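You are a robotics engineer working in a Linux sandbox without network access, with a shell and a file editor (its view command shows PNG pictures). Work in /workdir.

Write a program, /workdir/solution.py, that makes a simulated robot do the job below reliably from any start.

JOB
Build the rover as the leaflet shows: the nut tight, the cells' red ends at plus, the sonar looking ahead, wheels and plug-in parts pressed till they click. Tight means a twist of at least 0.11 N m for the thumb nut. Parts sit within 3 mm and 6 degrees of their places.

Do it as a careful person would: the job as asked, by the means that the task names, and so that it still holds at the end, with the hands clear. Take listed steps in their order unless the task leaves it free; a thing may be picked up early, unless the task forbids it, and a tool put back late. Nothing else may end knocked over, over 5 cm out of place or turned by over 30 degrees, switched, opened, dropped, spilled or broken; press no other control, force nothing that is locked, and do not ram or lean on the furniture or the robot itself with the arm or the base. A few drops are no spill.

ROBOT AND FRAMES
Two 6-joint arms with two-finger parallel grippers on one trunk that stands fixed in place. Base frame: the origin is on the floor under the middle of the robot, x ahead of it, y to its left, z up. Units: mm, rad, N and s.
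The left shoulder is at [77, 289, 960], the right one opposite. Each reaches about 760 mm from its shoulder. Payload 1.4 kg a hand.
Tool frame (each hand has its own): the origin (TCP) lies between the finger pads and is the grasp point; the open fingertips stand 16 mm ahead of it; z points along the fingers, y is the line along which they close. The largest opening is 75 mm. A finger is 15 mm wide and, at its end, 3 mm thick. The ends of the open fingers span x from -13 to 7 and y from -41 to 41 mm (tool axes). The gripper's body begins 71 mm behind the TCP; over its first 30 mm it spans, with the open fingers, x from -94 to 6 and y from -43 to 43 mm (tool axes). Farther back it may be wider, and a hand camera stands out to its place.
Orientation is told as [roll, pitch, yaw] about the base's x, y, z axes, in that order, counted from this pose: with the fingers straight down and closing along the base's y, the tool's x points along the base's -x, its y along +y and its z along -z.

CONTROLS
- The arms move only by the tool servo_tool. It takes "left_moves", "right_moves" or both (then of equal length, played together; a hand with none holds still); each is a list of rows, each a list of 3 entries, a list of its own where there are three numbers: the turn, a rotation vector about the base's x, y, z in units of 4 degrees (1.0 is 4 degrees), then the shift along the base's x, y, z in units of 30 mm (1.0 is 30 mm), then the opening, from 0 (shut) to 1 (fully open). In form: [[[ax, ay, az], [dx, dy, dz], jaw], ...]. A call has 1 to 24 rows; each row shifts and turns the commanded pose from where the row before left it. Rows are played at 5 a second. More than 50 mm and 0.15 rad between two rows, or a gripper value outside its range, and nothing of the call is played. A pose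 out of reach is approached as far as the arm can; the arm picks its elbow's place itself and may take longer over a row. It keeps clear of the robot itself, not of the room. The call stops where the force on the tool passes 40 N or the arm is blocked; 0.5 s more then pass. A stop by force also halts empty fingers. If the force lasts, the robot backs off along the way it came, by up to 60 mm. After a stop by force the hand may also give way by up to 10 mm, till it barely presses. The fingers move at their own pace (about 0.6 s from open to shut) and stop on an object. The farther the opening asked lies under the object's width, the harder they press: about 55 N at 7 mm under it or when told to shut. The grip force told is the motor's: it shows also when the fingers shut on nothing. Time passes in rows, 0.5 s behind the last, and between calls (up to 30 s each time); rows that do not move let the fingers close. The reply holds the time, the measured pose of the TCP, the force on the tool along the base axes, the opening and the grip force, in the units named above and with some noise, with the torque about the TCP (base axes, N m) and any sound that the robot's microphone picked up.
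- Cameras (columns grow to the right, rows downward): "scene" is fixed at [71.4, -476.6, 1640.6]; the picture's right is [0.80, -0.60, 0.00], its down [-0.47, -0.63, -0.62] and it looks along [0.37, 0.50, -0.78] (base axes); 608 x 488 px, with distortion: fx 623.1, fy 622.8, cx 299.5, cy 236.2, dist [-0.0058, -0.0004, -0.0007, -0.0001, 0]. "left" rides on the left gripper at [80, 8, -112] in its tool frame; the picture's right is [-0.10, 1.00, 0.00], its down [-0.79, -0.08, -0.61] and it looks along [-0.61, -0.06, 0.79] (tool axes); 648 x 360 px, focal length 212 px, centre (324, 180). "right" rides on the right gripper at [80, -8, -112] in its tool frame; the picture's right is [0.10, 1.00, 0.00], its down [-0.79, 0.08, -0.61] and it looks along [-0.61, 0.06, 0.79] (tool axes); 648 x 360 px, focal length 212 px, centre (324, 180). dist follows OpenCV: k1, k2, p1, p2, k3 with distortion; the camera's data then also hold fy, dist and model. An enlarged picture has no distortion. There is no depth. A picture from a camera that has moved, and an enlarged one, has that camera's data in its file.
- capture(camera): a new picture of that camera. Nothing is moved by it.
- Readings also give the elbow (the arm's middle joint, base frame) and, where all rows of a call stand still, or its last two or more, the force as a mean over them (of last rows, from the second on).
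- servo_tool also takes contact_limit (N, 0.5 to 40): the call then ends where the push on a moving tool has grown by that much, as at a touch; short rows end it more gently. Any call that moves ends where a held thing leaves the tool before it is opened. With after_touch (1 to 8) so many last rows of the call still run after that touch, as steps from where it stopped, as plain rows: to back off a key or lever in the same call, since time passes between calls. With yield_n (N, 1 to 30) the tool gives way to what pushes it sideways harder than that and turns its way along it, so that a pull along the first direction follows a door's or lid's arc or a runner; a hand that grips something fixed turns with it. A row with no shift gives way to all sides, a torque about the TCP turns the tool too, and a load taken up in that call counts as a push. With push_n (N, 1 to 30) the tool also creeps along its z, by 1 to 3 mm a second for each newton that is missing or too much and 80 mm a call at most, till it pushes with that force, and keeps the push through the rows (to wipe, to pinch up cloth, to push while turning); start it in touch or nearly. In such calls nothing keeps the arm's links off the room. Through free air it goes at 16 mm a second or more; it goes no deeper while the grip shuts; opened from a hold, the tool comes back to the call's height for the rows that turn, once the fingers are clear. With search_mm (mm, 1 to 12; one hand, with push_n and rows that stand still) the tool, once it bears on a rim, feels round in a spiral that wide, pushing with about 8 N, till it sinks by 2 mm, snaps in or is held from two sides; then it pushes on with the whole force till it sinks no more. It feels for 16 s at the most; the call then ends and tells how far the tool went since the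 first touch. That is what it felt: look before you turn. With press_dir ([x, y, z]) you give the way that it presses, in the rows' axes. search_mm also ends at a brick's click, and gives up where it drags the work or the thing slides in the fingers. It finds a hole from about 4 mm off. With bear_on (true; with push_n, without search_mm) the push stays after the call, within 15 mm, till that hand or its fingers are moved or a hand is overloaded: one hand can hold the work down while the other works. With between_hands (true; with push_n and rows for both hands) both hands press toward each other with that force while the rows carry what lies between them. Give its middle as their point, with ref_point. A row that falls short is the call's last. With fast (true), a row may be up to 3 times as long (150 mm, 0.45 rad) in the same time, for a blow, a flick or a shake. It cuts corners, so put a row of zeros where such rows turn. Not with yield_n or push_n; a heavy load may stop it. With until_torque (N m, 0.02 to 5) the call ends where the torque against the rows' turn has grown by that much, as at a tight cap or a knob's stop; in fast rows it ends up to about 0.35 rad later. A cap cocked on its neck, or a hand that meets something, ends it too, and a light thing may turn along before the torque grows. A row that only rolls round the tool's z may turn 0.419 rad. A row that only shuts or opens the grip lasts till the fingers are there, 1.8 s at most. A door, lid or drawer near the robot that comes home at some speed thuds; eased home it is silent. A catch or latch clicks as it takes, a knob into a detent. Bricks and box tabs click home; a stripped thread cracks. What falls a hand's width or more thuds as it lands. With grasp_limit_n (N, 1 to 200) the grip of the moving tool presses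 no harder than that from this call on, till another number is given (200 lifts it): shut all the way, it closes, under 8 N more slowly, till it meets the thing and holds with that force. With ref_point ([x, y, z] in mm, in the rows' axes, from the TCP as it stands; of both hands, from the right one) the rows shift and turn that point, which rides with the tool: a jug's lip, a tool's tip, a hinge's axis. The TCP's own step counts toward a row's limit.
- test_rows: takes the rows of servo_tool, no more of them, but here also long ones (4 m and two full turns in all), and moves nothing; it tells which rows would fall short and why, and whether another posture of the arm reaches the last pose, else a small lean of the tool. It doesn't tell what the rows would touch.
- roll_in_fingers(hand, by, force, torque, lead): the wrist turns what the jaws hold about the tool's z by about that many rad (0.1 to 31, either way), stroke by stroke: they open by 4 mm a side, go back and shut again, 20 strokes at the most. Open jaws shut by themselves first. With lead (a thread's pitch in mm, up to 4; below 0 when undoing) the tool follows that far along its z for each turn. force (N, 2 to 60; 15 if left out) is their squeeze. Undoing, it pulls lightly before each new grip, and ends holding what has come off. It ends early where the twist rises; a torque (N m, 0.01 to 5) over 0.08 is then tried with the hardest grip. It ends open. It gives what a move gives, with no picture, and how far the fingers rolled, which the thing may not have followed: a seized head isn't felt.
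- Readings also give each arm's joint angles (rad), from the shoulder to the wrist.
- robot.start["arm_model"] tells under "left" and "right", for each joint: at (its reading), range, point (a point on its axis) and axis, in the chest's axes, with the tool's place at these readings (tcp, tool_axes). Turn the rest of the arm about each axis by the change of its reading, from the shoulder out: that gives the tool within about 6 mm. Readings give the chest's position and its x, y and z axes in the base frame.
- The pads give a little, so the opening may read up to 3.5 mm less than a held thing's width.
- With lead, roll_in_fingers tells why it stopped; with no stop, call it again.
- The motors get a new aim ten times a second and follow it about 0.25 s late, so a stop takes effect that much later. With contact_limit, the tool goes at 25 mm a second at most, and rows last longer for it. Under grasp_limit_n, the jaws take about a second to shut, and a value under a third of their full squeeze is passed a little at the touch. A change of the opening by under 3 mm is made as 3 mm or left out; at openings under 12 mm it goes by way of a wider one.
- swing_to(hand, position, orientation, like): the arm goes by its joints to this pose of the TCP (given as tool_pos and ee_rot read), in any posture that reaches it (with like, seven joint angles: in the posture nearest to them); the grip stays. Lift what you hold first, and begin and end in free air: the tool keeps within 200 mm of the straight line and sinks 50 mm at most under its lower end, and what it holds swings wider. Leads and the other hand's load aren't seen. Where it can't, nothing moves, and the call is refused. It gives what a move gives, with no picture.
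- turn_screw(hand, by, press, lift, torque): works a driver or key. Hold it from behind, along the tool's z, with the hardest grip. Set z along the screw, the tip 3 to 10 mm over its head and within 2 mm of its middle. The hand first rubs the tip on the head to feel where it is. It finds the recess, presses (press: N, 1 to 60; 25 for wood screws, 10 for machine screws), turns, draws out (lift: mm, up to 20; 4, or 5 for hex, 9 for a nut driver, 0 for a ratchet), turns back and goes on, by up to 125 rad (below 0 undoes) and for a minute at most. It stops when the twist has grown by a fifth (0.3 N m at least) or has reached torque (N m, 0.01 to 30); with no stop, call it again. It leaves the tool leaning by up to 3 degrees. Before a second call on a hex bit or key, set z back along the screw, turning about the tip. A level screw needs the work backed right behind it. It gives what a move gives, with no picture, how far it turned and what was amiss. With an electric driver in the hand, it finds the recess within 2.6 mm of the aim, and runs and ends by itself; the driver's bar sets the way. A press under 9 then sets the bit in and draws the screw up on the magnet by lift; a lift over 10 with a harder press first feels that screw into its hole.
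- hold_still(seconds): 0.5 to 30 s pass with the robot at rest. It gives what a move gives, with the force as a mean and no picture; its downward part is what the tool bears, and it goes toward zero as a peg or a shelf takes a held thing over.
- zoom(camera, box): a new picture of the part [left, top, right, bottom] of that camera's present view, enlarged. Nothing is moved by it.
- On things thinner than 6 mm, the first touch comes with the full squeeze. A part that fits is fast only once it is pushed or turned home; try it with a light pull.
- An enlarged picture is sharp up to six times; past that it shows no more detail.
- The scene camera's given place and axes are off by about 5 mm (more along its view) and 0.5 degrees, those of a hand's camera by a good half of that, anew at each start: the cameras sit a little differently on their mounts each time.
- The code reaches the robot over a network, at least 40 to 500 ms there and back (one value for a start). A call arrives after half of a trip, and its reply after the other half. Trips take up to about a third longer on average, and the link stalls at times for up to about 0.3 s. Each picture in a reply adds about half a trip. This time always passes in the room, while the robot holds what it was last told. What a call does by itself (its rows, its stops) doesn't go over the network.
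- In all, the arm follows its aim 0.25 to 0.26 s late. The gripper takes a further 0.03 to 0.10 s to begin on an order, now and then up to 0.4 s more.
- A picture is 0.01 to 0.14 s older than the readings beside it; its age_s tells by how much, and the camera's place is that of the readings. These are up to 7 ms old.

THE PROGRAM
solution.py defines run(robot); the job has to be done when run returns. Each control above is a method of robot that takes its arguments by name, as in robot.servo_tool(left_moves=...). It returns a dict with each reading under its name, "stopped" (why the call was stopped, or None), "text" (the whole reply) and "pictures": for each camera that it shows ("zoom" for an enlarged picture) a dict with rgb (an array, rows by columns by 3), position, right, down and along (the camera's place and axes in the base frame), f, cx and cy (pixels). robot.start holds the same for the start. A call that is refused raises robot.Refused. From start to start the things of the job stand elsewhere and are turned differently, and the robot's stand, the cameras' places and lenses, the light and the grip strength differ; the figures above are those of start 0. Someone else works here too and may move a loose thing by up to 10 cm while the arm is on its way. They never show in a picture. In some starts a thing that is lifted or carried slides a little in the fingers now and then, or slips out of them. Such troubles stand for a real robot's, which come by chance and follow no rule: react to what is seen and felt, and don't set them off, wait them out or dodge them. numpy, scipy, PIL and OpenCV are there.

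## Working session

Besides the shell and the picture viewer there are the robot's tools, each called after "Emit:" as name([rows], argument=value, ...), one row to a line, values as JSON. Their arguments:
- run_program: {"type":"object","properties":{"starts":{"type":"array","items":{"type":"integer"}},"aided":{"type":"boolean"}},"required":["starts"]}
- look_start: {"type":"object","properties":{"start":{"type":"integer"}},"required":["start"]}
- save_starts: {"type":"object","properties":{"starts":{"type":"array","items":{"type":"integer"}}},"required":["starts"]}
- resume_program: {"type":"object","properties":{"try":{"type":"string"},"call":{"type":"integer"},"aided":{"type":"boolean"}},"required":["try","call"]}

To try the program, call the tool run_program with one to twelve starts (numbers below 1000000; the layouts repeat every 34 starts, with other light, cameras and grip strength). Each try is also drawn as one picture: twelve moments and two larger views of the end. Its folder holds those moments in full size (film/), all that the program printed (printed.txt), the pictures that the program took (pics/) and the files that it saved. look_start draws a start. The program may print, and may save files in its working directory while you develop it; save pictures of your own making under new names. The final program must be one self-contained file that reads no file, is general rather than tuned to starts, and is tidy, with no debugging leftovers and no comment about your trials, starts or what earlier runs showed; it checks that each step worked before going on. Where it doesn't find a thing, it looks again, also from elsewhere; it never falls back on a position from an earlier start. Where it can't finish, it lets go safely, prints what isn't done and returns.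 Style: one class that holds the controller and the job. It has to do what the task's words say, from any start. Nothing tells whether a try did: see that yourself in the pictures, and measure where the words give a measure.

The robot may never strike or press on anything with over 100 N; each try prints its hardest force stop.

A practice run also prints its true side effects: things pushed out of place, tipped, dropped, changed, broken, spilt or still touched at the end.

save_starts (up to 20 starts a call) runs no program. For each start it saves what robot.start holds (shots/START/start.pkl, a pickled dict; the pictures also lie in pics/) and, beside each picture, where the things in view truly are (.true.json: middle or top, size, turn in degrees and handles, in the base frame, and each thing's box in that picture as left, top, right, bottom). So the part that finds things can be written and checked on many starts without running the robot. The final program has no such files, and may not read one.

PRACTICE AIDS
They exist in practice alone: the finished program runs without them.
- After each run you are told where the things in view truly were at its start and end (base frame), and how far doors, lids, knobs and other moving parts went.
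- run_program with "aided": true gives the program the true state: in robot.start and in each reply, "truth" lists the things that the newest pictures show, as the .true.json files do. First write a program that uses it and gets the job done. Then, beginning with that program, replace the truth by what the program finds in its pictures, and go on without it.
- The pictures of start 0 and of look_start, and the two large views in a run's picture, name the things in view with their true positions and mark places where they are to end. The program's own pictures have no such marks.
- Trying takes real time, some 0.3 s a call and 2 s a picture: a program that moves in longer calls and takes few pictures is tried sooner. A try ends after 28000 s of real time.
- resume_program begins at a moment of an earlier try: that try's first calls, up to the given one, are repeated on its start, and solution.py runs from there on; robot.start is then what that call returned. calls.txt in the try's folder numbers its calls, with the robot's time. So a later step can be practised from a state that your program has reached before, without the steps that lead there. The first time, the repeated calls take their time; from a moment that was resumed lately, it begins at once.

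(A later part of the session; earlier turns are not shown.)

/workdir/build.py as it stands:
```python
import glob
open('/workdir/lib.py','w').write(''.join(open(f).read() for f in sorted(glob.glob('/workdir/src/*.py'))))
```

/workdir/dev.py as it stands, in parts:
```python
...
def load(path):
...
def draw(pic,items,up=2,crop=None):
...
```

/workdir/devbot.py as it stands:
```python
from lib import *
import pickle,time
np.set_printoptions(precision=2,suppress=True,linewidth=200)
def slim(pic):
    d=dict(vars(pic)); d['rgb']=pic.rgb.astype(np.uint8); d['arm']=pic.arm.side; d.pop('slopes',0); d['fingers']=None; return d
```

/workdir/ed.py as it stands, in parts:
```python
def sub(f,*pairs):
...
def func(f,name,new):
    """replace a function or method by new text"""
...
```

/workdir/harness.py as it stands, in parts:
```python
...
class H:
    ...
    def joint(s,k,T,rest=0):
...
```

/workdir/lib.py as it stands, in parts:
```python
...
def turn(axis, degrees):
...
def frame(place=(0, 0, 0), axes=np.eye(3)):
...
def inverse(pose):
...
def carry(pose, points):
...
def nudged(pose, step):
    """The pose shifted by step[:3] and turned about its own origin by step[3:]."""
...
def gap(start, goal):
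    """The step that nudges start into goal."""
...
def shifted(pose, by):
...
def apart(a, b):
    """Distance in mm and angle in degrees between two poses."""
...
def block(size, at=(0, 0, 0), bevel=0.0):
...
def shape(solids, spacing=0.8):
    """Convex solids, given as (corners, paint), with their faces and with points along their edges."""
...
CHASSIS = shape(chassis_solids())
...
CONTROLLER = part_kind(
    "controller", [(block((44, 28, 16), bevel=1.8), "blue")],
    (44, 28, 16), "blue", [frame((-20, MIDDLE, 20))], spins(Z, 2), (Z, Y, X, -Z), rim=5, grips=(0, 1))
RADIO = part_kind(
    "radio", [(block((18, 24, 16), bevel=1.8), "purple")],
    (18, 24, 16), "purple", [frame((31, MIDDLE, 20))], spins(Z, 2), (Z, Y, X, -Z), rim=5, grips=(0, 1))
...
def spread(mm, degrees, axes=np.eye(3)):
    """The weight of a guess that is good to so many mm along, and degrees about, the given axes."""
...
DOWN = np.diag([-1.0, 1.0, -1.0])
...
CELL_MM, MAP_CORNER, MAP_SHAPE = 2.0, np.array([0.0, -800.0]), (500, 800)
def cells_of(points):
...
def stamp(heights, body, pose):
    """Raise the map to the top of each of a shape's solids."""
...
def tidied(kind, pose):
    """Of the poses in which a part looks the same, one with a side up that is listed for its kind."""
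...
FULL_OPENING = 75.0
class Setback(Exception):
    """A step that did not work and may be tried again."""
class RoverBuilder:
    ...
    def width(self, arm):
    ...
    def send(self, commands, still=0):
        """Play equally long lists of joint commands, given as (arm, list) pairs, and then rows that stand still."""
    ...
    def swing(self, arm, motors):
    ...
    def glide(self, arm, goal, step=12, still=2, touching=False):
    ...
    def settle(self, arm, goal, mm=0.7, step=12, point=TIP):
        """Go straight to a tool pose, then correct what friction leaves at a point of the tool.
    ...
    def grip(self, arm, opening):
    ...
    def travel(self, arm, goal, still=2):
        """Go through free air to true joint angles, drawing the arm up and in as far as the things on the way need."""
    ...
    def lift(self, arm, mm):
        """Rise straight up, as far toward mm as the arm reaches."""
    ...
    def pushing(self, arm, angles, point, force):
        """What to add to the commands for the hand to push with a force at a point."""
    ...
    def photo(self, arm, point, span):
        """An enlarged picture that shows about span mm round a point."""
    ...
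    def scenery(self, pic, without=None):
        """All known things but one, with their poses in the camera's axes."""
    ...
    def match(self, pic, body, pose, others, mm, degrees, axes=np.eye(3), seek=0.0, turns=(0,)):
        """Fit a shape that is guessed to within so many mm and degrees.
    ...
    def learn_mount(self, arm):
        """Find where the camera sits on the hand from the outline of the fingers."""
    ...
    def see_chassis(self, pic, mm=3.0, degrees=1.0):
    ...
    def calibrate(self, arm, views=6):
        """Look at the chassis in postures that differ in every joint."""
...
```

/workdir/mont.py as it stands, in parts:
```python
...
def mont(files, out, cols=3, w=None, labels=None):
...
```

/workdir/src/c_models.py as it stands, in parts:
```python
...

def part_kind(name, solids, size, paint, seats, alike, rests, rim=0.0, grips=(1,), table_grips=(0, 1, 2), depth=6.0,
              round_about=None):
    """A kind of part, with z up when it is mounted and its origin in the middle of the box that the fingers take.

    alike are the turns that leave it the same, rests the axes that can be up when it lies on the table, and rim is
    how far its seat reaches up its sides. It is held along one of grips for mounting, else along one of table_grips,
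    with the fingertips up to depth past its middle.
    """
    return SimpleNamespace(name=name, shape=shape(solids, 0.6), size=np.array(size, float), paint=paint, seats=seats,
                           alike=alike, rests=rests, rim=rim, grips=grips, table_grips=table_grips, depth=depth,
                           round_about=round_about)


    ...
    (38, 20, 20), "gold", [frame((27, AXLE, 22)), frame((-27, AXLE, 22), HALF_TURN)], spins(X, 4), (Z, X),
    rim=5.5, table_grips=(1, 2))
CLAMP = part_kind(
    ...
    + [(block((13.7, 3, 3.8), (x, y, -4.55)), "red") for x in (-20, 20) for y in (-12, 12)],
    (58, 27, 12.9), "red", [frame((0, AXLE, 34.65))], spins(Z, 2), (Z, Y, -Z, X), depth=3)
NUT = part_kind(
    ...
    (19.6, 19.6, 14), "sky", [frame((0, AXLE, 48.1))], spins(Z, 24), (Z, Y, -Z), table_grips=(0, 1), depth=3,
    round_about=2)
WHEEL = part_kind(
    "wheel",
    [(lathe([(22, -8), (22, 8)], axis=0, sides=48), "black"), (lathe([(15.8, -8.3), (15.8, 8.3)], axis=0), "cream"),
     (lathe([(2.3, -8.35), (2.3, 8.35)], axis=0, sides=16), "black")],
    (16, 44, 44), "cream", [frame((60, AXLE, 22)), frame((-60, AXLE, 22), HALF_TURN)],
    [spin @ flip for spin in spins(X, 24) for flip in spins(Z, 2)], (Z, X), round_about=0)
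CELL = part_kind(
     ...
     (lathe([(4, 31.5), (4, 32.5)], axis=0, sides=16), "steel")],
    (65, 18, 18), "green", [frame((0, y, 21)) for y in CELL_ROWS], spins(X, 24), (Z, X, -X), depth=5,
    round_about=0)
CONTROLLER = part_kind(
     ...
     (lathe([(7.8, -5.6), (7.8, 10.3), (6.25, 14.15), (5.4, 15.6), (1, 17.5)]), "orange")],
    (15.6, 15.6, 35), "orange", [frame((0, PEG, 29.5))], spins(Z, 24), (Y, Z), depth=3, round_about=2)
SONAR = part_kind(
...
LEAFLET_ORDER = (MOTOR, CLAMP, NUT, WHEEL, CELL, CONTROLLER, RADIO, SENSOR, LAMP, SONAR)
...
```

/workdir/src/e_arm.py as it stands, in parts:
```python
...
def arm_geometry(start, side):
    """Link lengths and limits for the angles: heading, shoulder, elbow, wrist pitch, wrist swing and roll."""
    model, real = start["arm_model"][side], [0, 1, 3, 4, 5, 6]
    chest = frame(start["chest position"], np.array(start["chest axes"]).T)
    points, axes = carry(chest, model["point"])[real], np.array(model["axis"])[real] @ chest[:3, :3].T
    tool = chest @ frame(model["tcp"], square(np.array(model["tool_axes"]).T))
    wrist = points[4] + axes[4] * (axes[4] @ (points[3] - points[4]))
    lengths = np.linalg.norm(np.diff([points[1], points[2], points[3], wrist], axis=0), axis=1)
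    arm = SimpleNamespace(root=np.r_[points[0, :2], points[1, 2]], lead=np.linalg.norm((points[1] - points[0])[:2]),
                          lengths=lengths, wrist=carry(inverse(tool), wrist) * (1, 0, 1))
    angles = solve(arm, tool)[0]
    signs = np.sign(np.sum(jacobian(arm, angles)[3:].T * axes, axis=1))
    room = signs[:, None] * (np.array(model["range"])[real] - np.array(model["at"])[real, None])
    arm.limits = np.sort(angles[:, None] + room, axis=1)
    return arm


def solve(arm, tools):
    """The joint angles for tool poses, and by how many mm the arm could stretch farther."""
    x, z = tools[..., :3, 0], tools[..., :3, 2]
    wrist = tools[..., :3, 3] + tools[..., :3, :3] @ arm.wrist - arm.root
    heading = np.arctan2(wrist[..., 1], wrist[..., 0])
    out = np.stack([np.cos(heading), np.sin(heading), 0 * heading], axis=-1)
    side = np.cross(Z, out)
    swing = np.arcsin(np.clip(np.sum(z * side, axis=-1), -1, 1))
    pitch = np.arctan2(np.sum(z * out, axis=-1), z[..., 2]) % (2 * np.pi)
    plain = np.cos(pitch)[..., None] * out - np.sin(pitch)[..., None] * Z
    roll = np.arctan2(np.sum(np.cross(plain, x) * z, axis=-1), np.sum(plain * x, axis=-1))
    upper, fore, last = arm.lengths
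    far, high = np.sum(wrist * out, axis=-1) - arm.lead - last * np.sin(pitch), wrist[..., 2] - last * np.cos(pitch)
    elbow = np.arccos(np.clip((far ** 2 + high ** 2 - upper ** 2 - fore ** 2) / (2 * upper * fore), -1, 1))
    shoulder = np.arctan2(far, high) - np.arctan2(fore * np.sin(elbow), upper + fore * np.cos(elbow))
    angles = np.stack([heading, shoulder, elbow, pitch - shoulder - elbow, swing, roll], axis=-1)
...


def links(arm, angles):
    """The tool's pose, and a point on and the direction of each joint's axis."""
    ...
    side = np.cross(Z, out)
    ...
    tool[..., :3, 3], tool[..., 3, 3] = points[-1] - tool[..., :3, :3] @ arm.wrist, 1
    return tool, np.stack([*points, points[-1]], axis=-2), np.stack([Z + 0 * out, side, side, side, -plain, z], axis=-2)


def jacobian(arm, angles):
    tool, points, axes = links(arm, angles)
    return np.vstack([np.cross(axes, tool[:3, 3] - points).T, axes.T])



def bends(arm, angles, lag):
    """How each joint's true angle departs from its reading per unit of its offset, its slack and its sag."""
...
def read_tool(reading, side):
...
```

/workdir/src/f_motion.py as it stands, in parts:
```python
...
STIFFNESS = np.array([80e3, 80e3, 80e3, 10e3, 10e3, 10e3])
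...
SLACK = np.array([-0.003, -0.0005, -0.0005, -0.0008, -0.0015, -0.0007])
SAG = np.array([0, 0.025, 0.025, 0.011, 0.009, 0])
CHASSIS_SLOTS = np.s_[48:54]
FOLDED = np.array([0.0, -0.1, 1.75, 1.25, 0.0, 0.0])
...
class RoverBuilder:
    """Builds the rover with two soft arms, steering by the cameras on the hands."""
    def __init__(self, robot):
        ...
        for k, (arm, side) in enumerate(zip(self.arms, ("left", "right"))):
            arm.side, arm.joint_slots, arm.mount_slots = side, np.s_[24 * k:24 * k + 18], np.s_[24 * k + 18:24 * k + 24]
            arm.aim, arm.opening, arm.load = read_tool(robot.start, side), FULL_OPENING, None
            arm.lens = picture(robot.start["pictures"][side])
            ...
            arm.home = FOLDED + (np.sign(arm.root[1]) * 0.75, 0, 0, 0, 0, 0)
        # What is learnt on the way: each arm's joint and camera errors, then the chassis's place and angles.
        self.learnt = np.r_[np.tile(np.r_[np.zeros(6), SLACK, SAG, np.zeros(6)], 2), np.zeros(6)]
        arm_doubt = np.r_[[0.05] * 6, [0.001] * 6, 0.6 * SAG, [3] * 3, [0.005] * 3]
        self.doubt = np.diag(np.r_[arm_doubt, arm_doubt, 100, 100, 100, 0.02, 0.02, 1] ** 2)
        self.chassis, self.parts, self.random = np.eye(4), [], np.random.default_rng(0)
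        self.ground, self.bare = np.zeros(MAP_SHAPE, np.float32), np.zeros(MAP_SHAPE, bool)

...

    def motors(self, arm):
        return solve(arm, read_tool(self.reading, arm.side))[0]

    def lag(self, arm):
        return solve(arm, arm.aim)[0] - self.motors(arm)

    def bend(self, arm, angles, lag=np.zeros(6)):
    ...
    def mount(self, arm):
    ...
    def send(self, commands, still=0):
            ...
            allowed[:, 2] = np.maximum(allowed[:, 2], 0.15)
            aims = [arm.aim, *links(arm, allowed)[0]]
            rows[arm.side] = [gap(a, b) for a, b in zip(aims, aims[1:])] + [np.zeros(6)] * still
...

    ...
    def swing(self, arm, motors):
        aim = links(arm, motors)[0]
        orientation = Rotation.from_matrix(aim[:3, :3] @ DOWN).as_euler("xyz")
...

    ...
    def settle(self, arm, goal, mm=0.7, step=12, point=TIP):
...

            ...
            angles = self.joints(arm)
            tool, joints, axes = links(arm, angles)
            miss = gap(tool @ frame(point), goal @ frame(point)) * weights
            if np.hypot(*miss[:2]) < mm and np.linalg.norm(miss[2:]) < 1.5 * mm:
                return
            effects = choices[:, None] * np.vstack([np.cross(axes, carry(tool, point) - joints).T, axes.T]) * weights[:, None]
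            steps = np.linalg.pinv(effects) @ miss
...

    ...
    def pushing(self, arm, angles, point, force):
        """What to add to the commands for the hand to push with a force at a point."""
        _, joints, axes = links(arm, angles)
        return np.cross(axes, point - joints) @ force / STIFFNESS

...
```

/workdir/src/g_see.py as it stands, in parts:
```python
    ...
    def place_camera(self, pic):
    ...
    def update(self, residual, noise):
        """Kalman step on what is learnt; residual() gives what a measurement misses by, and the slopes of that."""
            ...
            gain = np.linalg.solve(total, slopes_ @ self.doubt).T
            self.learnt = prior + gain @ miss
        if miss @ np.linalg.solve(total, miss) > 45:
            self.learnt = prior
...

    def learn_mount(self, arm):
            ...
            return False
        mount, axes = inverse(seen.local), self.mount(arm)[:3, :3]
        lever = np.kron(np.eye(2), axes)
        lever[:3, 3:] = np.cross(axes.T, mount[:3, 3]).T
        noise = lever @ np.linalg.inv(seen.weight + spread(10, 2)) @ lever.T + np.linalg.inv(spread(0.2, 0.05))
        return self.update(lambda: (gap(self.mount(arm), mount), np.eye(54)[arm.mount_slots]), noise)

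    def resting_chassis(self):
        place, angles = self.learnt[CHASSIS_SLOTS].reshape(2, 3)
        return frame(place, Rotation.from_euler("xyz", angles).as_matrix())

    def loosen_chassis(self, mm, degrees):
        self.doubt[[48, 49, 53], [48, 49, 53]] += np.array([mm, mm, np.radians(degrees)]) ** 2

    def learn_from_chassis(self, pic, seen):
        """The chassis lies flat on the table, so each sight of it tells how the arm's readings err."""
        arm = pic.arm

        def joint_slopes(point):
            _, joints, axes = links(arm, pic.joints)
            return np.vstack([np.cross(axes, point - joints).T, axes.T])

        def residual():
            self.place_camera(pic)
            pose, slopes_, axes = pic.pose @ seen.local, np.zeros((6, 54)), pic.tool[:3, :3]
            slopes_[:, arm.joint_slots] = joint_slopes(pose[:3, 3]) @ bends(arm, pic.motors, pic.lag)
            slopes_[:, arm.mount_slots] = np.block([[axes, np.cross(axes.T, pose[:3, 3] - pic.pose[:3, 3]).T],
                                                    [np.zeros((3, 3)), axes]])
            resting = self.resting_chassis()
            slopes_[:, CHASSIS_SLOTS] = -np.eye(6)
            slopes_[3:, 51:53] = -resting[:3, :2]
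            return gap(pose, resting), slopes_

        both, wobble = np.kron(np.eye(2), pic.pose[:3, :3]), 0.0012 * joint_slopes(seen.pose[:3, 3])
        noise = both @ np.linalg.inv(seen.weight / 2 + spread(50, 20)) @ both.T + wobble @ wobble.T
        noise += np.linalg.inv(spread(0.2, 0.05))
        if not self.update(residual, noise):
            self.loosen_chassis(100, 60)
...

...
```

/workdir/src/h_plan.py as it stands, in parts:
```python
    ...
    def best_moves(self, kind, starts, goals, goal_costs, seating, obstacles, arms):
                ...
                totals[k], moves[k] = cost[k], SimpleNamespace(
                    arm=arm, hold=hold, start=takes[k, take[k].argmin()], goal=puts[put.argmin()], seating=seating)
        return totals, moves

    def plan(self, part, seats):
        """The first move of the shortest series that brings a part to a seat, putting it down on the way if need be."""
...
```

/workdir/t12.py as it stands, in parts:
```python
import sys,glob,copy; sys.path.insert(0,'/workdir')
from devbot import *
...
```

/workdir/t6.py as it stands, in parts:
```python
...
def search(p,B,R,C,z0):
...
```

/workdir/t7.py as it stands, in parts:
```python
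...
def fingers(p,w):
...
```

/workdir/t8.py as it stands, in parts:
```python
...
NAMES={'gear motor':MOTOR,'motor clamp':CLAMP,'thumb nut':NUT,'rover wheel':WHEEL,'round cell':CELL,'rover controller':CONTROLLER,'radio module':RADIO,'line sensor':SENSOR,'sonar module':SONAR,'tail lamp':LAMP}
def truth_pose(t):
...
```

```bash
cd /workdir
cat > tmp/e.py <<'E'
import sys; sys.path.insert(0,'/workdir')
from ed import *
sub('e_arm.py','''lengths=lengths, wrist=carry(inverse(tool), wrist) * (1, 0, 1))''','''lengths=lengths, wrist=carry(inverse(tool), wrist) * (1, 0, 1), base=np.eye(4))''',
'''    x, z = tools[..., :3, 0], tools[..., :3, 2]
''','''    tools = inverse(arm.base) @ tools
    x, z = tools[..., :3, 0], tools[..., :3, 2]
''',
'''    return tool, np.stack([*points, points[-1]], axis=-2), np.stack([Z + 0 * out, side, side, side, -plain, z], axis=-2)
''','''    axes = np.stack([Z + 0 * out, side, side, side, -plain, z], axis=-2)
    return arm.base @ tool, carry(arm.base, np.stack([*points, points[-1]], axis=-2)), axes @ arm.base[:3, :3].T
''',
'''def jacobian(arm, angles):
    tool, points, axes = links(arm, angles)
    return np.vstack([np.cross(axes, tool[:3, 3] - points).T, axes.T])


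''','''def jacobian(arm, angles, point=np.zeros(3)):
    """How a point that rides with the tool shifts, and how the tool turns, with each joint."""
    _, joints, axes = links(arm, angles)
    return np.vstack([np.cross(axes, point - joints).T, axes.T])


def swayed(axes, lever):
    """How a point shifts and turns with a nudge, given in some axes, of a body whose origin lies lever behind it."""
    return np.block([[axes, np.cross(axes.T, lever).T], [np.zeros((3, 3)), axes]])

''')
sub('f_motion.py','CHASSIS_SLOTS = np.s_[48:54]','CHASSIS_SLOTS = np.s_[60:64]',
'''            arm.side, arm.joint_slots, arm.mount_slots = side, np.s_[24 * k:24 * k + 18], np.s_[24 * k + 18:24 * k + 24]
''','''            arm.side, arm.as_read = side, arm_geometry(robot.start, side)
            arm.joint_slots, arm.mount_slots, arm.base_slots = (np.s_[30 * k + a:30 * k + b] for a, b in ((0, 18), (18, 24), (24, 30)))
''',
'''        # What is learnt on the way: each arm's joint and camera errors, then the chassis's place and angles.
        self.learnt = np.r_[np.tile(np.r_[np.zeros(6), SLACK, SAG, np.zeros(6)], 2), np.zeros(6)]
        arm_doubt = np.r_[[0.05] * 6, [0.001] * 6, 0.6 * SAG, [3] * 3, [0.005] * 3]
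        self.doubt = np.diag(np.r_[arm_doubt, arm_doubt, 100, 100, 100, 0.02, 0.02, 1] ** 2)
''','''        # What is learnt on the way: the errors of each arm's joints, camera and base, then where the chassis lies.
        self.adopt(np.r_[np.tile(np.r_[np.zeros(6), SLACK, SAG, np.zeros(10), -0.013, 0], 2), np.zeros(4)])
        doubts = np.r_[[0.012] * 3, [0.05] * 3, [0.001] * 6, 0.6 * SAG, [3] * 3, [0.005] * 3, [5] * 3, 0.005, 0.007, 0]
        causes = np.diag(np.r_[doubts, doubts, 100, 100, 100, 1])
        # A wrist that is out of true shows less at the fingertips than its lever would have it.
        causes[[24, 54], [3, 33]] = 250 * doubts[3]
        self.doubt = causes @ causes.T
''',
'''    def motors(self, arm):
        return solve(arm, read_tool(self.reading, arm.side))[0]

    def lag(self, arm):
        return solve(arm, arm.aim)[0] - self.motors(arm)
''','''    def adopt(self, learnt):
        self.learnt = learnt
        for arm in self.arms:
            arm.base = nudged(frame(arm.root), learnt[arm.base_slots]) @ frame(-arm.root)

    def motors(self, arm):
        return solve(arm.as_read, read_tool(self.reading, arm.side))[0]

    def lag(self, arm):
        return solve(arm.as_read, arm.aim)[0] - self.motors(arm)
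''',
'*links(arm, allowed)[0]]','*links(arm.as_read, allowed)[0]]',
'aim = links(arm, motors)[0]','aim = links(arm.as_read, motors)[0]',
'''            tool, joints, axes = links(arm, angles)
            miss = gap(''','''            tool = links(arm, angles)[0]
            miss = gap(''',
'np.vstack([np.cross(axes, carry(tool, point) - joints).T, axes.T]) * weights','jacobian(arm, angles, carry(tool, point)) * weights',
'''        _, joints, axes = links(arm, angles)
        return np.cross(axes, point - joints) @ force / STIFFNESS''','''        return force @ jacobian(arm, angles, point)[:3] / STIFFNESS''')
sub('g_see.py','self.learnt = prior + gain @ miss','self.adopt(prior + gain @ miss)','self.learnt = prior\n','self.adopt(prior)\n','np.eye(54)[arm.mount_slots]','np.eye(len(self.learnt))[arm.mount_slots]',
'''        mount, axes = inverse(seen.local), self.mount(arm)[:3, :3]
        lever = np.kron(np.eye(2), axes)
        lever[:3, 3:] = np.cross(axes.T, mount[:3, 3]).T
''','''        mount = inverse(seen.local)
        lever = swayed(mount[:3, :3], mount[:3, 3])
''',
'self.doubt[[48, 49, 53], [48, 49, 53]]','self.doubt[[60, 61, 63], [60, 61, 63]]')
func('g_see.py','resting_chassis','''
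    def resting_chassis(self):
        *place, heading = self.learnt[CHASSIS_SLOTS]
        return frame(place, turn(Z, np.degrees(heading)))
''')
func('g_see.py','learn_from_chassis','''
    def learn_from_chassis(self, pic, seen):
        """The chassis lies flat on the table, so each sight of it tells how the arm's readings err."""
        arm = pic.arm

        def residual():
            self.place_camera(pic)
            pose, slopes_ = pic.pose @ seen.local, np.zeros((6, len(self.learnt)))
            slopes_[:, arm.joint_slots] = jacobian(arm, pic.joints, pose[:3, 3]) @ bends(arm, pic.motors, pic.lag)
            slopes_[:, arm.mount_slots] = swayed(pic.tool[:3, :3], pose[:3, 3] - pic.pose[:3, 3])
            slopes_[:, arm.base_slots] = swayed(np.eye(3), pose[:3, 3] - carry(arm.base, arm.root))
            slopes_[:, CHASSIS_SLOTS] = -np.eye(6)[:, [0, 1, 2, 5]]
            return gap(pose, self.resting_chassis()), slopes_

        both, wobble = np.kron(np.eye(2), pic.pose[:3, :3]), 0.0012 * jacobian(arm, pic.joints, seen.pose[:3, 3])
        noise = both @ np.linalg.inv(seen.weight / 2 + spread(50, 20)) @ both.T + wobble @ wobble.T
        noise += np.linalg.inv(spread(0.2, 0.05))
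        if not self.update(residual, noise):
            self.loosen_chassis(100, 60)
            self.update(residual, noise)
        self.place_camera(pic)
        self.chassis = pic.pose @ seen.local
''')
E
python3 tmp/e.py && python3 build.py && cat > t13.py <<'E'
import sys,glob; sys.path.insert(0,'/workdir')
from devbot import *
for f in sorted(glob.glob('runs/01[56]_*/log.pkl')):
  L=pickle.load(open(f,'rb')); ch=L['ch']; st=dict(L['start']); s=int(f.split('start')[1].split('/')[0]); st['pictures']={k:dict(__import__('dev').load(f[:-7]+'pics/000_%s.png'%k)) for k in('left','right')}
  for N in (6,9):
    b=RoverBuilder(SimpleNamespace(start=st)); b.learnt[60:]=ch['centre'][0]+10,ch['centre'][1]-10,750,np.radians(ch['yaw']+3)
    for k,arm in enumerate(b.arms):
        b.update(lambda:(gap(b.mount(arm),L['mounts'][k]),np.eye(64)[arm.mount_slots]),np.linalg.inv(spread(.4,.15)))
    def P(v):
        pic=SimpleNamespace(arm=b.arms[v['arm']=='right'],motors=v['motors'],lag=v['lag']); b.place_camera(pic); return pic,SimpleNamespace(local=v['local'],pose=pic.pose@v['local'],weight=v['weight'])
    V=L['views']
    for v in V[:N]+V[16:16+N]: b.learn_from_chassis(*P(v))
    e=np.array([gap(b.resting_chassis(),P(v)[1].pose) for v in V[9:16]+V[25:]])
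    print(s,N,'abs',(b.learnt[60:]-[*ch['centre'][:2],740,np.radians(ch['yaw'])])*[1,1,1,1e3],'pred rms',np.sqrt((e**2).mean(0))*[1,1,1,1e3,1e3,1e3],'max',np.abs(e[:,:3]).max(0))
E
OMP_NUM_THREADS=1 python3 t13.py
```

```text
20 6 abs [-1.63 -0.07  3.52  4.71] pred rms [0.92 1.01 0.96 1.95 2.36 2.56] max [2.06 2.17 1.78]
20 9 abs [-1.18  0.05  3.97  3.4 ] pred rms [0.83 1.11 1.05 2.07 1.7  2.33] max [1.91 2.83 2.33]
12 6 abs [-0.77  3.25  3.29  7.69] pred rms [0.55 0.78 0.5  1.91 2.11 1.26] max [1.47 1.15 0.95]
12 9 abs [-0.68  2.91  3.38  7.48] pred rms [0.5  0.71 0.48 1.81 2.26 1.21] max [1.14 1.16 0.87]
26 6 abs [-0.75  0.59  3.47 -8.03] pred rms [0.88 0.82 0.8  2.86 3.27 1.7 ] max [1.57 1.93 1.88]
26 9 abs [-0.69  0.18  3.64 -7.8 ] pred rms [0.71 0.78 0.74 2.67 2.52 1.6 ] max [1.29 2.24 1.97]
3 6 abs [ 0.11 -1.85  2.41 -6.17] pred rms [1.27 1.33 1.05 1.77 2.18 2.32] max [2.54 2.23 1.83]
3 9 abs [-0.08 -2.36  2.33 -7.08] pred rms [0.75 1.24 0.4  1.2  1.58 2.25] max [2.09 2.39 0.96]
```

```bash
cd /workdir && cat > tmp/a.py <<'E'
import sys; sys.path.insert(0,'/workdir')
from devbot import *
from mont import mont
ims=[];lab=[]
for s in (0,3,12,26):
    L=pickle.load(open('runs/013_start%d/log.pkl'%s,'rb'))
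    for t,p in L['parts']:
        if t['name'] in('wheel rest','round cell'): ims.append(p['rgb'][:,:,::-1]); lab.append('%d %s'%(s,t['name']))
mont(ims[:9],'tmp/m.png',3,520,lab)
E
python3 tmp/a.py; cat t8.py | head -30
```

```text
from lib import *
import pickle,json,time,sys
np.set_printoptions(precision=2,suppress=True,linewidth=200)
NAMES={'gear motor':MOTOR,'motor clamp':CLAMP,'thumb nut':NUT,'rover wheel':WHEEL,'round cell':CELL,'rover controller':CONTROLLER,'radio module':RADIO,'line sensor':SENSOR,'sonar module':SONAR,'tail lamp':LAMP}
def truth_pose(t):
    k=NAMES[t['name']]; R=turn(Z,t['yaw'])
    if k in(SENSOR,SONAR,LAMP): R=R@turn(X,90)
    if k in (MOTOR,WHEEL): R=R@turn(Z,-90) 
    mid=(k.shape.corners.max(0)+k.shape.corners.min(0))/2
    return frame(np.array(t['centre'])-R@mid,R)
if __name__=='__main__':
  import dev
  for s in (13,):
    L=pickle.load(open(f'runs/008_start{s}/log.pkl','rb')); out=pickle.load(open('tmp/parts.pkl','rb'))
    for n in NAMES:
        E=[e for e in L if e['kind']==n]
        for e,(p,T) in zip(E,out[n][1]):
            W=p.pose@T; print(n,e['truth']['yaw'],e['truth']['tilt'],[round(np.degrees(np.arctan2(W[1,k],W[0,k]))) if abs(W[2,k])<.7 else 'up' for k in range(3)])
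```

View /workdir/tmp/m.png

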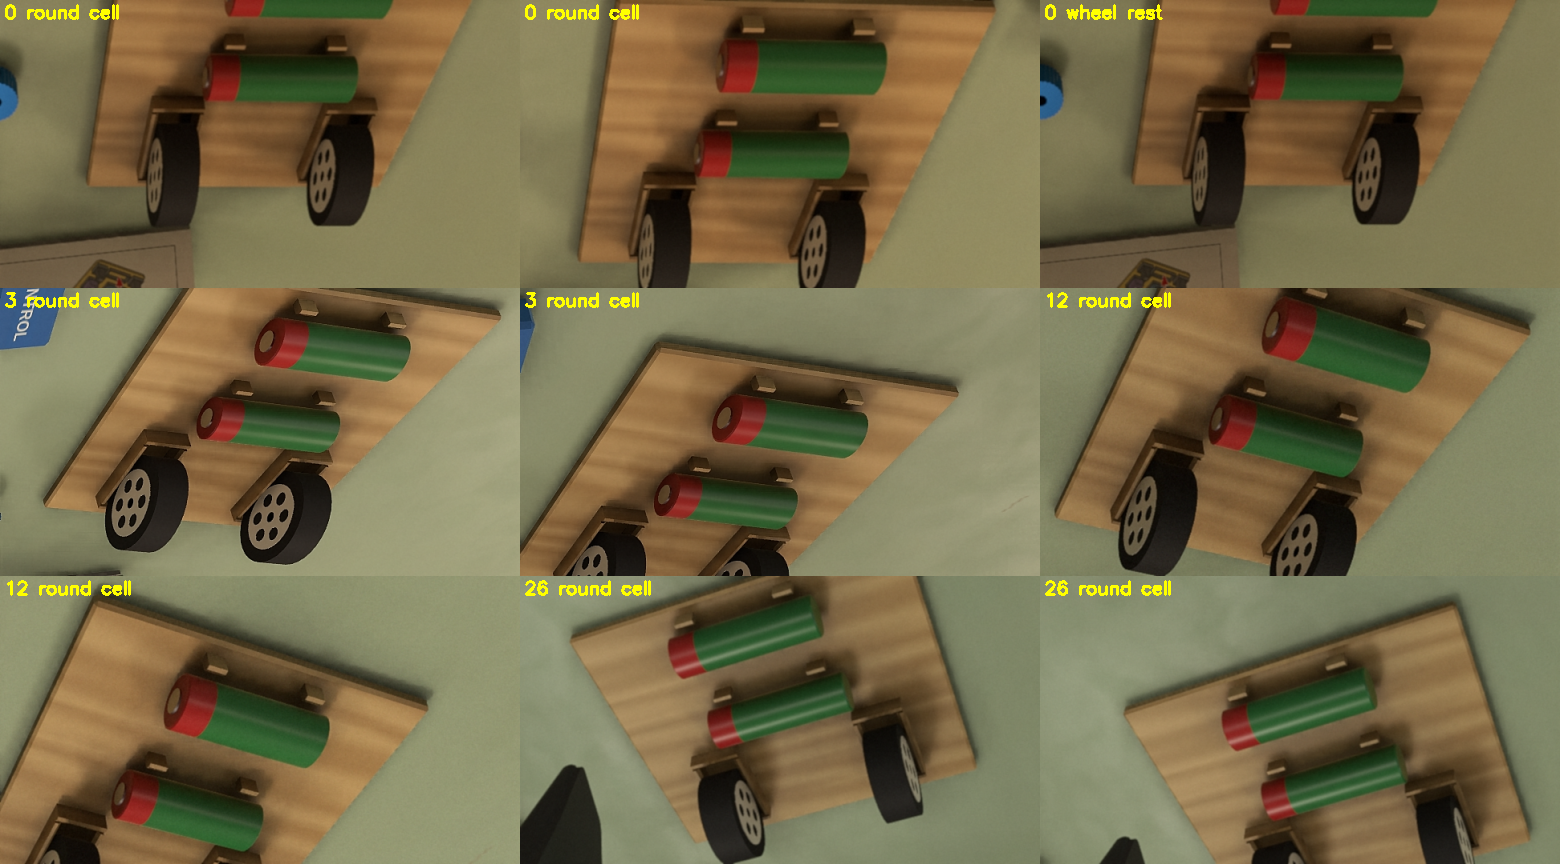

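```bash
cd /workdir
cat > src/i_handle.py <<'E'

    # ------------------------------------------------------------ taking and putting

    def see_part(self, pic, part, mm, degrees):
        """Look for a part that lies within so many mm and degrees of where it was last seen."""
        seen = self.match(pic, part.kind.shape, part.pose, self.scenery(pic, part), (mm, mm, 1.2), (0.7, 0.7, degrees),
                          seek=2.5 * mm, turns=10 * np.arange(-(degrees // 8), degrees // 8 + 1))
        self.tell("part", part, pic, seen)
        if seen.score > 0.5:
            part.pose = seen.pose
        return seen.score > 0.5

    def see_load(self, pic):
        """Find how the part sits between the fingers."""
        part = pic.arm.load
        for mm, degrees in ((1.0, 2), (5, 12)):
            seen = self.match(pic, part.kind.shape, pic.tool @ part.taken, self.scenery(pic, part), (mm, 0.4, mm),
                              (1, degrees, 1), pic.tool[:3, :3], seek=2 * mm)
            self.tell("load", part, pic, seen)
            if seen.score > 0.5:
                part.held = inverse(pic.tool) @ seen.pose
                part.taken = part.taken if mm == 1 else part.held
                return True
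        return False

    def take(self, part, move):
        arm, hold = move.arm, move.hold
        part.pose, arm.opening = move.start, min(FULL_OPENING, hold.width + 12)

        def above(mm):
            return shifted(part.pose @ hold.pose, mm * Z)

        self.travel(arm, solve(arm, above(30))[0], 3)
        if not self.see_part(self.photo(arm, part.pose[:3, 3], 90), part, 4, 8):
            raise Setback(f"the {part.kind.name} is not where it was")
        self.settle(arm, above(18), 1.5)
        self.settle(arm, above(0), 1.0, 6)
        if self.see_part(self.photo(arm, part.pose[:3, 3], 70), part, 1.5, 2):
            self.settle(arm, above(0), 1.0)
        held = inverse(self.tool(arm)) @ part.pose
        across = held[:3, :3] @ hold.pose[:3, 1]
        part.taken = part.held = nudged(held, np.r_[-held[1, 3] * Y, np.cross(across, Y)])
        self.grip(arm, 0)
        self.tell("grip", part, hold.width, self.width(arm), gap(inverse(hold.pose), part.held))
        if not -4.5 < self.width(arm) - hold.width < 1.5:
            self.let_go(arm, hold.width + 12)
            raise Setback(f"the fingers missed the {part.kind.name}")
        arm.load, part.width = part, self.width(arm)
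        self.lift(arm, 40)

    def let_go(self, arm, opening):
        self.grip(arm, opening)
        arm.load = None
        self.lift(arm, 45)

    def check_load(self, arm):
        if self.width(arm) < arm.load.width - 4:
            part, arm.load = arm.load, None
            raise Setback(f"the {part.kind.name} slipped out of the fingers")

    def put_down(self, part, move):
        arm = move.arm
        self.travel(arm, solve(arm, shifted(move.goal @ inverse(part.held), 25 * Z))[0], 3)
        self.check_load(arm)
        self.see_load(self.photo(arm, carry(self.tool(arm), part.held[:3, 3]), 70))
        goal = move.goal @ inverse(part.held)
        self.settle(arm, shifted(goal, 5 * Z), 2.0)
        self.glide(arm, shifted(goal, -3 * Z), 2, touching=True)
        self.glide(arm, self.tool(arm), still=0)
        part.pose = move.goal
        self.let_go(arm, move.hold.width + 10)
        self.see_part(self.photo(arm, part.pose[:3, 3], 80), part, 3, 8)

    def line_up(self, arm, seat, mm):
        """Hold the load at a pose in the chassis's frame, by sight."""
        part = arm.load
        for _ in range(5):
            self.check_load(arm)
            pic = self.photo(arm, carry(self.chassis, seat[:3, 3]), 110)
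            self.see_load(pic)
            if not self.see_chassis(pic):
                raise Setback("the chassis is not where it was")
            miss = gap(seat, inverse(self.chassis) @ self.tool(arm) @ part.held)
            self.tell("miss", part, miss)
            if np.hypot(*miss[:2]) < mm and abs(miss[2]) < 2 * mm and np.linalg.norm(miss[3:]) < 0.03:
                return
            self.settle(arm, self.chassis @ seat @ inverse(part.held), 0.7 * mm, 8, part.held[:3, 3])

    def press(self, arm, goal, point, way, most):
        """Go on toward a tool pose and push at a point with a growing force, till there is a click."""
        self.heard = ""
        self.glide(arm, goal, 2, touching=True)
        self.tell("press", 0, gap(goal, self.tool(arm)), self.force(arm), self.reading["text"])
        command, angles, steps = solve(arm.as_read, arm.aim)[0], self.joints(arm), np.arange(0, most + 0.1, 4)
        for force in steps[1:]:
            if "click" in self.heard:
                break
            self.send([(arm, [command + self.pushing(arm, angles, point, way * f) for f in (force - 2, force)])], 2)
            self.tell("press", force, gap(goal, self.tool(arm)), self.force(arm), self.reading["text"])
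        self.relax(arm)
        return "click" in self.heard

    def relax(self, arm):
        """Take the push off a hand, leaving it where it is."""
        self.send([(arm, np.linspace(solve(arm.as_read, arm.aim)[0], self.motors(arm), 5)[1:])], 1)

    def seat(self, part, move):
        arm, kind = move.arm, part.kind
        seat = inverse(move.chassis) @ move.goal
        self.travel(arm, solve(arm, self.chassis @ shifted(seat, (kind.travel + 18) * Z) @ inverse(part.held))[0], 3)
        self.line_up(arm, shifted(seat, (kind.travel + 3) * Z), 0.8)
        home = self.chassis @ seat
        clicked = self.press(arm, shifted(home @ inverse(part.held), -2 * Z), home[:3, 3], -Z, kind.push)
        part.seat = seat
        self.let_go(arm, move.hold.width + 8)
        self.loosen_chassis(1, 0.5)
        return clicked

    def tell(self, *args):
        pass
E
cat > tmp/e.py <<'E'
import sys; sys.path.insert(0,'/workdir')
from ed import *
sub('c_models.py','''depth=6.0,
              round_about=None):''','''depth=6.0,
              round_about=None, travel=None, push=32):''','round_about=round_about)','round_about=round_about, travel=travel or rim, push=push)',
'(Z, Y, -Z, X), depth=3)','(Z, Y, -Z, X), depth=3, travel=20, push=4)',
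'''    round_about=2)
WHEEL''','''    round_about=2, travel=11)
WHEEL''','(Z, X), round_about=0)','(Z, X), round_about=0, travel=12)','''depth=5,
    round_about=0)''','''depth=5,
    round_about=0, travel=14)''','(Y, Z), depth=3, round_about=2)','(Y, Z), depth=3, round_about=2, travel=11)','rim=5.5, table_grips=(1, 2))','rim=5.5, table_grips=(1, 2), push=4)')
sub('h_plan.py','seating=seating)','seating=seating,\n                    chassis=self.chassis)')
E
python3 tmp/e.py && python3 build.py && cat >> devbot.py <<'E'
import re,traceback,cv2
from t8 import NAMES,truth_pose
def short(text):
    return ' '.join(l for l in text.split('\n') if not re.match(r'\s*(clock|left_|right_|chest)',l))[:200]
class Dev(RoverBuilder):
    verbose=True; save=True; n=0
    def tell(self,what,*a):
        if not self.verbose: return
        c='%6.1f %s'%(self.reading['clock'],what); F=lambda g:np.r_[g[:3],np.degrees(g[3:])].round(1)
        if what in('part','load'):
            part,pic,seen=a; ref=part.pose if what=='part' else pic.tool@part.taken
            g=gap(ref,seen.pose)
            if what=='load': g=np.kron(np.eye(2),pic.tool[:3,:3].T)@g
            print(c,part.kind.name,'%.2f'%seen.score,seen.count,F(g))
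            if self.save:
                import dev; self.n+=1; cv2.imwrite('v%03d_%s.jpg'%(self.n,what),dev.draw(pic,[(part.kind.shape,seen.local)]+self.scenery(pic,part),1))
        elif what=='grip': print(c,a[1],a[2],F(a[3]))
        elif what=='miss': print(c,F(a[1]))
        elif what=='press': print(c,a[0],F(a[1]),a[2],short(a[3]))
        else: print(c,*a)
def all_truth(s):
    import json,glob
    T={}
    for f in glob.glob('/workdir/shots/%d/pics/*.true.json'%(s%34)):
        d=json.load(open(f)); d=d if isinstance(d,list) else d.get('things',d)
        for t in d: T[t['name'],tuple(np.round(t['centre']))]=t
    return list(T.values())
def from_truth(b,truth):
    ch=[t for t in truth if t['name']=='rover chassis'][0]
    b.learnt[60:]=*ch['centre'][:2],740,np.radians(ch['yaw']); b.chassis=b.resting_chassis()
    b.parts=[SimpleNamespace(kind=NAMES[t['name']],pose=truth_pose(t),seat=None) for t in truth if t['name'] in NAMES]
    for p in b.parts: p.pose=tidied(p.kind,p.pose)
    b.ground[:]=0; b.bare[:]=False
    xs=np.array([p.pose[:2,3] for p in b.parts]); lo,hi=cells_of(xs.min(0)-15),cells_of(xs.max(0)+15); b.bare[lo[0]:hi[0],lo[1]:hi[1]]=True
    g=np.full(MAP_SHAPE,-999,np.float32)
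    for t in truth:
        T=frame((*t['centre'][:2],0),turn(Z,t.get('yaw',0)))
        if t['name']=='wheel rest': stamp(g,shape([(block((150,130,20)),'wood')]),T)
    lf=[t for t in truth if t['name']=='leaflet']
    T=frame((*lf[0]['centre'][:2],0),turn(Z,lf[0]['yaw'])) if lf else frame((ch['centre'][0]+230,ch['centre'][1],0),turn(Z,-90))
    for k in range(12): stamp(g,shape([(block((390,10,2*min(275,30*k+30)),(0,-45+9*k,0)),'wood')]),T)
    b.ground=np.maximum(b.ground,g)
def guarded(f):
    def run(robot):
        try: f(robot)
        except Exception: print(''.join(traceback.format_exc().split('\n  File')[-3:])[-900:])
    return run
E
python3 - <<'E'
import json,glob
f=glob.glob('/workdir/shots/0/*/*.true.json')+glob.glob('/workdir/shots/0/*.true.json'); print(f); d=json.load(open(f[0])); print(type(d), (d[0] if isinstance(d,list) else list(d)))
E
cat > t14.py <<'E'
from devbot import *
import sys
for s in map(int,sys.argv[1:]):
    st=pickle.load(open('shots/%d/start.pkl'%s,'rb')); b=Dev(SimpleNamespace(start=st)); T=all_truth(s); from_truth(b,T)
    print('start',s,len(b.parts),[ (t['centre'],t['size'],t['yaw']) for t in T if t['name']=='leaflet'])
    for p in sorted(b.parts,key=lambda p:[k.name for k in LEAFLET_ORDER].index(p.kind.name)):
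        t0=time.time(); used=[q.k for q in b.parts if q.seat is not None and q.kind is p.kind]; seats=[x for k,x in enumerate(p.kind.seats) if k not in used]
        m=b.plan(p,seats); print(' ',p.kind.name,'%.1fs'%(time.time()-t0),m and (m.arm.side,m.seating,np.round(m.hold.tilts),m.hold.width,m.goal[:3,3].round()))
        p.k=[k for k in range(2) if k not in used][0]; p.seat=p.kind.seats[p.k]
E
OMP_NUM_THREADS=1 python3 t14.py 0 26
```

```text
['/workdir/shots/0/pics/000_scene.true.json', '/workdir/shots/0/pics/000_right.true.json', '/workdir/shots/0/pics/000_left.true.json']
<class 'dict'> ['time_s', 'things']
start 0 14 []
  gear motor 0.4s ('left', False, array([0., 0.]), np.float64(20.0), array([430., 172., 750.]))
  gear motor 0.3s ('right', False, array([0., 0.]), np.float64(20.0), array([384., -94., 750.]))
  motor clamp 0.4s ('left', False, array([0., 0.]), np.float64(27.0), array([388., 190., 746.]))
  thumb nut 0.0s ('left', True, array([24., 24.]), np.float64(19.6), array([576.,  57., 788.]))
  wheel 0.4s ('left', False, array([18., 18.]), np.float64(16.0), array([430., 172., 762.]))
  wheel 0.4s ('left', False, array([18., 18.]), np.float64(16.0), array([430., 172., 762.]))
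  cell 4.2s None
  cell 4.0s None
  controller 0.1s ('right', True, array([12., 12.]), np.float64(44.0), array([440.,  67., 760.]))
  radio 0.1s ('left', True, array([0., 0.]), np.float64(24.0), array([444.,  17., 760.]))
  line sensor 1.5s ('right', False, array([0., 0.]), np.float64(14.0), array([414., -82., 747.]))
  line sensor 0.3s ('right', False, array([48., 42.]), np.float64(14.0), array([374., -60., 753.]))
  tail lamp 0.3s None
  sonar 2.8s ('right', False, array([12., 12.]), np.float64(28.0), array([440., -80., 754.]))
start 26 14 []
  gear motor 0.0s ('right', True, array([0., 0.]), np.float64(20.0), array([383., -80., 762.]))
  gear motor 0.0s ('right', True, array([6., 6.]), np.float64(20.0), array([ 401., -131.,  762.]))
  motor clamp 0.0s ('left', True, array([12., 12.]), np.float64(27.0), array([ 392., -106.,  775.]))
  thumb nut 0.0s ('left', True, array([24., 24.]), np.float64(19.6), array([ 392., -106.,  788.]))
  wheel 0.0s ('left', True, array([6., 6.]), np.float64(44.0), array([373., -49., 762.]))
  wheel 0.5s ('left', False, array([6., 6.]), np.float64(16.0), array([358.,  30., 762.]))
  cell 0.4s ('left', False, array([0., 0.]), np.float64(18.0), array([358.,  30., 749.]))
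  cell 0.0s ('right', True, array([18., 18.]), np.float64(18.0), array([479., -76., 761.]))
  controller 0.1s ('right', True, array([0., 0.]), np.float64(28.0), array([526., -81., 760.]))
  radio 0.1s ('right', True, array([0., 0.]), np.float64(24.0), array([510., -32., 760.]))
  line sensor 3.8s ('right', False, array([0., 0.]), np.float64(14.0), array([408.,  32., 747.]))
  line sensor 3.6s ('right', False, array([0., 0.]), np.float64(14.0), array([408.,  32., 747.]))
  tail lamp 0.3s ('left', False, array([48., 42.]), np.float64(15.6), array([362.,  32., 758.]))
  sonar 0.4s None
```

```bash
cd /workdir && cat >> devbot.py <<'E'
import glob,os
class Counting:
    def __init__(s,robot,n=0): s.r=robot; s.n=n; s.start=robot.start; s.Refused=robot.Refused
    def __getattr__(s,k):
        f=getattr(s.r,k)
        def g(**kw): s.n+=1; return f(**kw)
        return g
FIXED={k.name:k for k in LEAFLET_ORDER}; FIXED['chassis']=CHASSIS
def checkpoint(b,label=''):
    class P(pickle.Pickler):
        def persistent_id(s,o): return next((n for n,k in FIXED.items() if k is o),None)
    d={k:v for k,v in vars(b).items() if k not in('robot','reading')}
    with open('ck_%d_%.1f.pkl'%(b.robot.n,b.reading['clock']),'wb') as f: P(f).dump(d)
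    print('CK',b.robot.n,label)
def builder(robot,cls,runs=None):
    """a fresh builder, or one restored from the checkpoint that matches a resumed moment"""
    if robot.start['clock']<1: return cls(Counting(robot)),True
    class U(pickle.Unpickler):
        def persistent_load(s,n): return FIXED[n]
    fs=sorted(glob.glob('/workdir/runs/%s/ck_*.pkl'%(runs or '*_'+os.getcwd().split('_')[-1])))
    f=min(fs[::-1],key=lambda f:abs(float(f.split('_')[-1][:-4])-robot.start['clock']))
    b=cls.__new__(cls); vars(b).update(U(open(f,'rb')).load()); b.robot=Counting(robot,int(f.split('_')[-2])); b.reading=dict(robot.start); print('from',f,robot.start['clock']); return b,False
def start_no(): return int(re.search(r'start(\d+)',os.getcwd()).group(1))
def aided_setup(b):
    from_truth(b,all_truth(start_no()))
    for arm in b.arms: b.swing(arm,b.motors(arm))
    for arm in b.arms:
        b.travel(arm,solve(arm,frame((300,np.sign(arm.root[1])*170,1030),turn(Y,-10)@DOWN))[0],3)
        assert b.learn_mount(arm) and b.calibrate(arm)
    checkpoint(b,'calibrated')
def fit_part(b,p):
    for _ in range(4):
        seats=[s for s in p.kind.seats if not any(q.seat is not None and q.kind is p.kind and apart(q.seat,s)[0]<5 for q in b.parts)]
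        m=b.plan(p,seats); print('PLAN',p.kind.name,m and (m.arm.side,m.seating,np.round(m.hold.tilts),m.hold.width))
        b.take(p,m)
        if m.seating: r=b.seat(p,m); checkpoint(b,p.kind.name); return r
        b.put_down(p,m)
E
cat > solution.py <<'E'
import sys; sys.path.insert(0,'/workdir')
from devbot import *
@guarded
def run(robot):
    b,fresh=builder(robot,Dev)
    if fresh: aided_setup(b)
    for kind in (CONTROLLER,RADIO):
        for p in b.parts:
            if p.kind is kind: print(fit_part(b,p))
E
```

```text
(no output)
```

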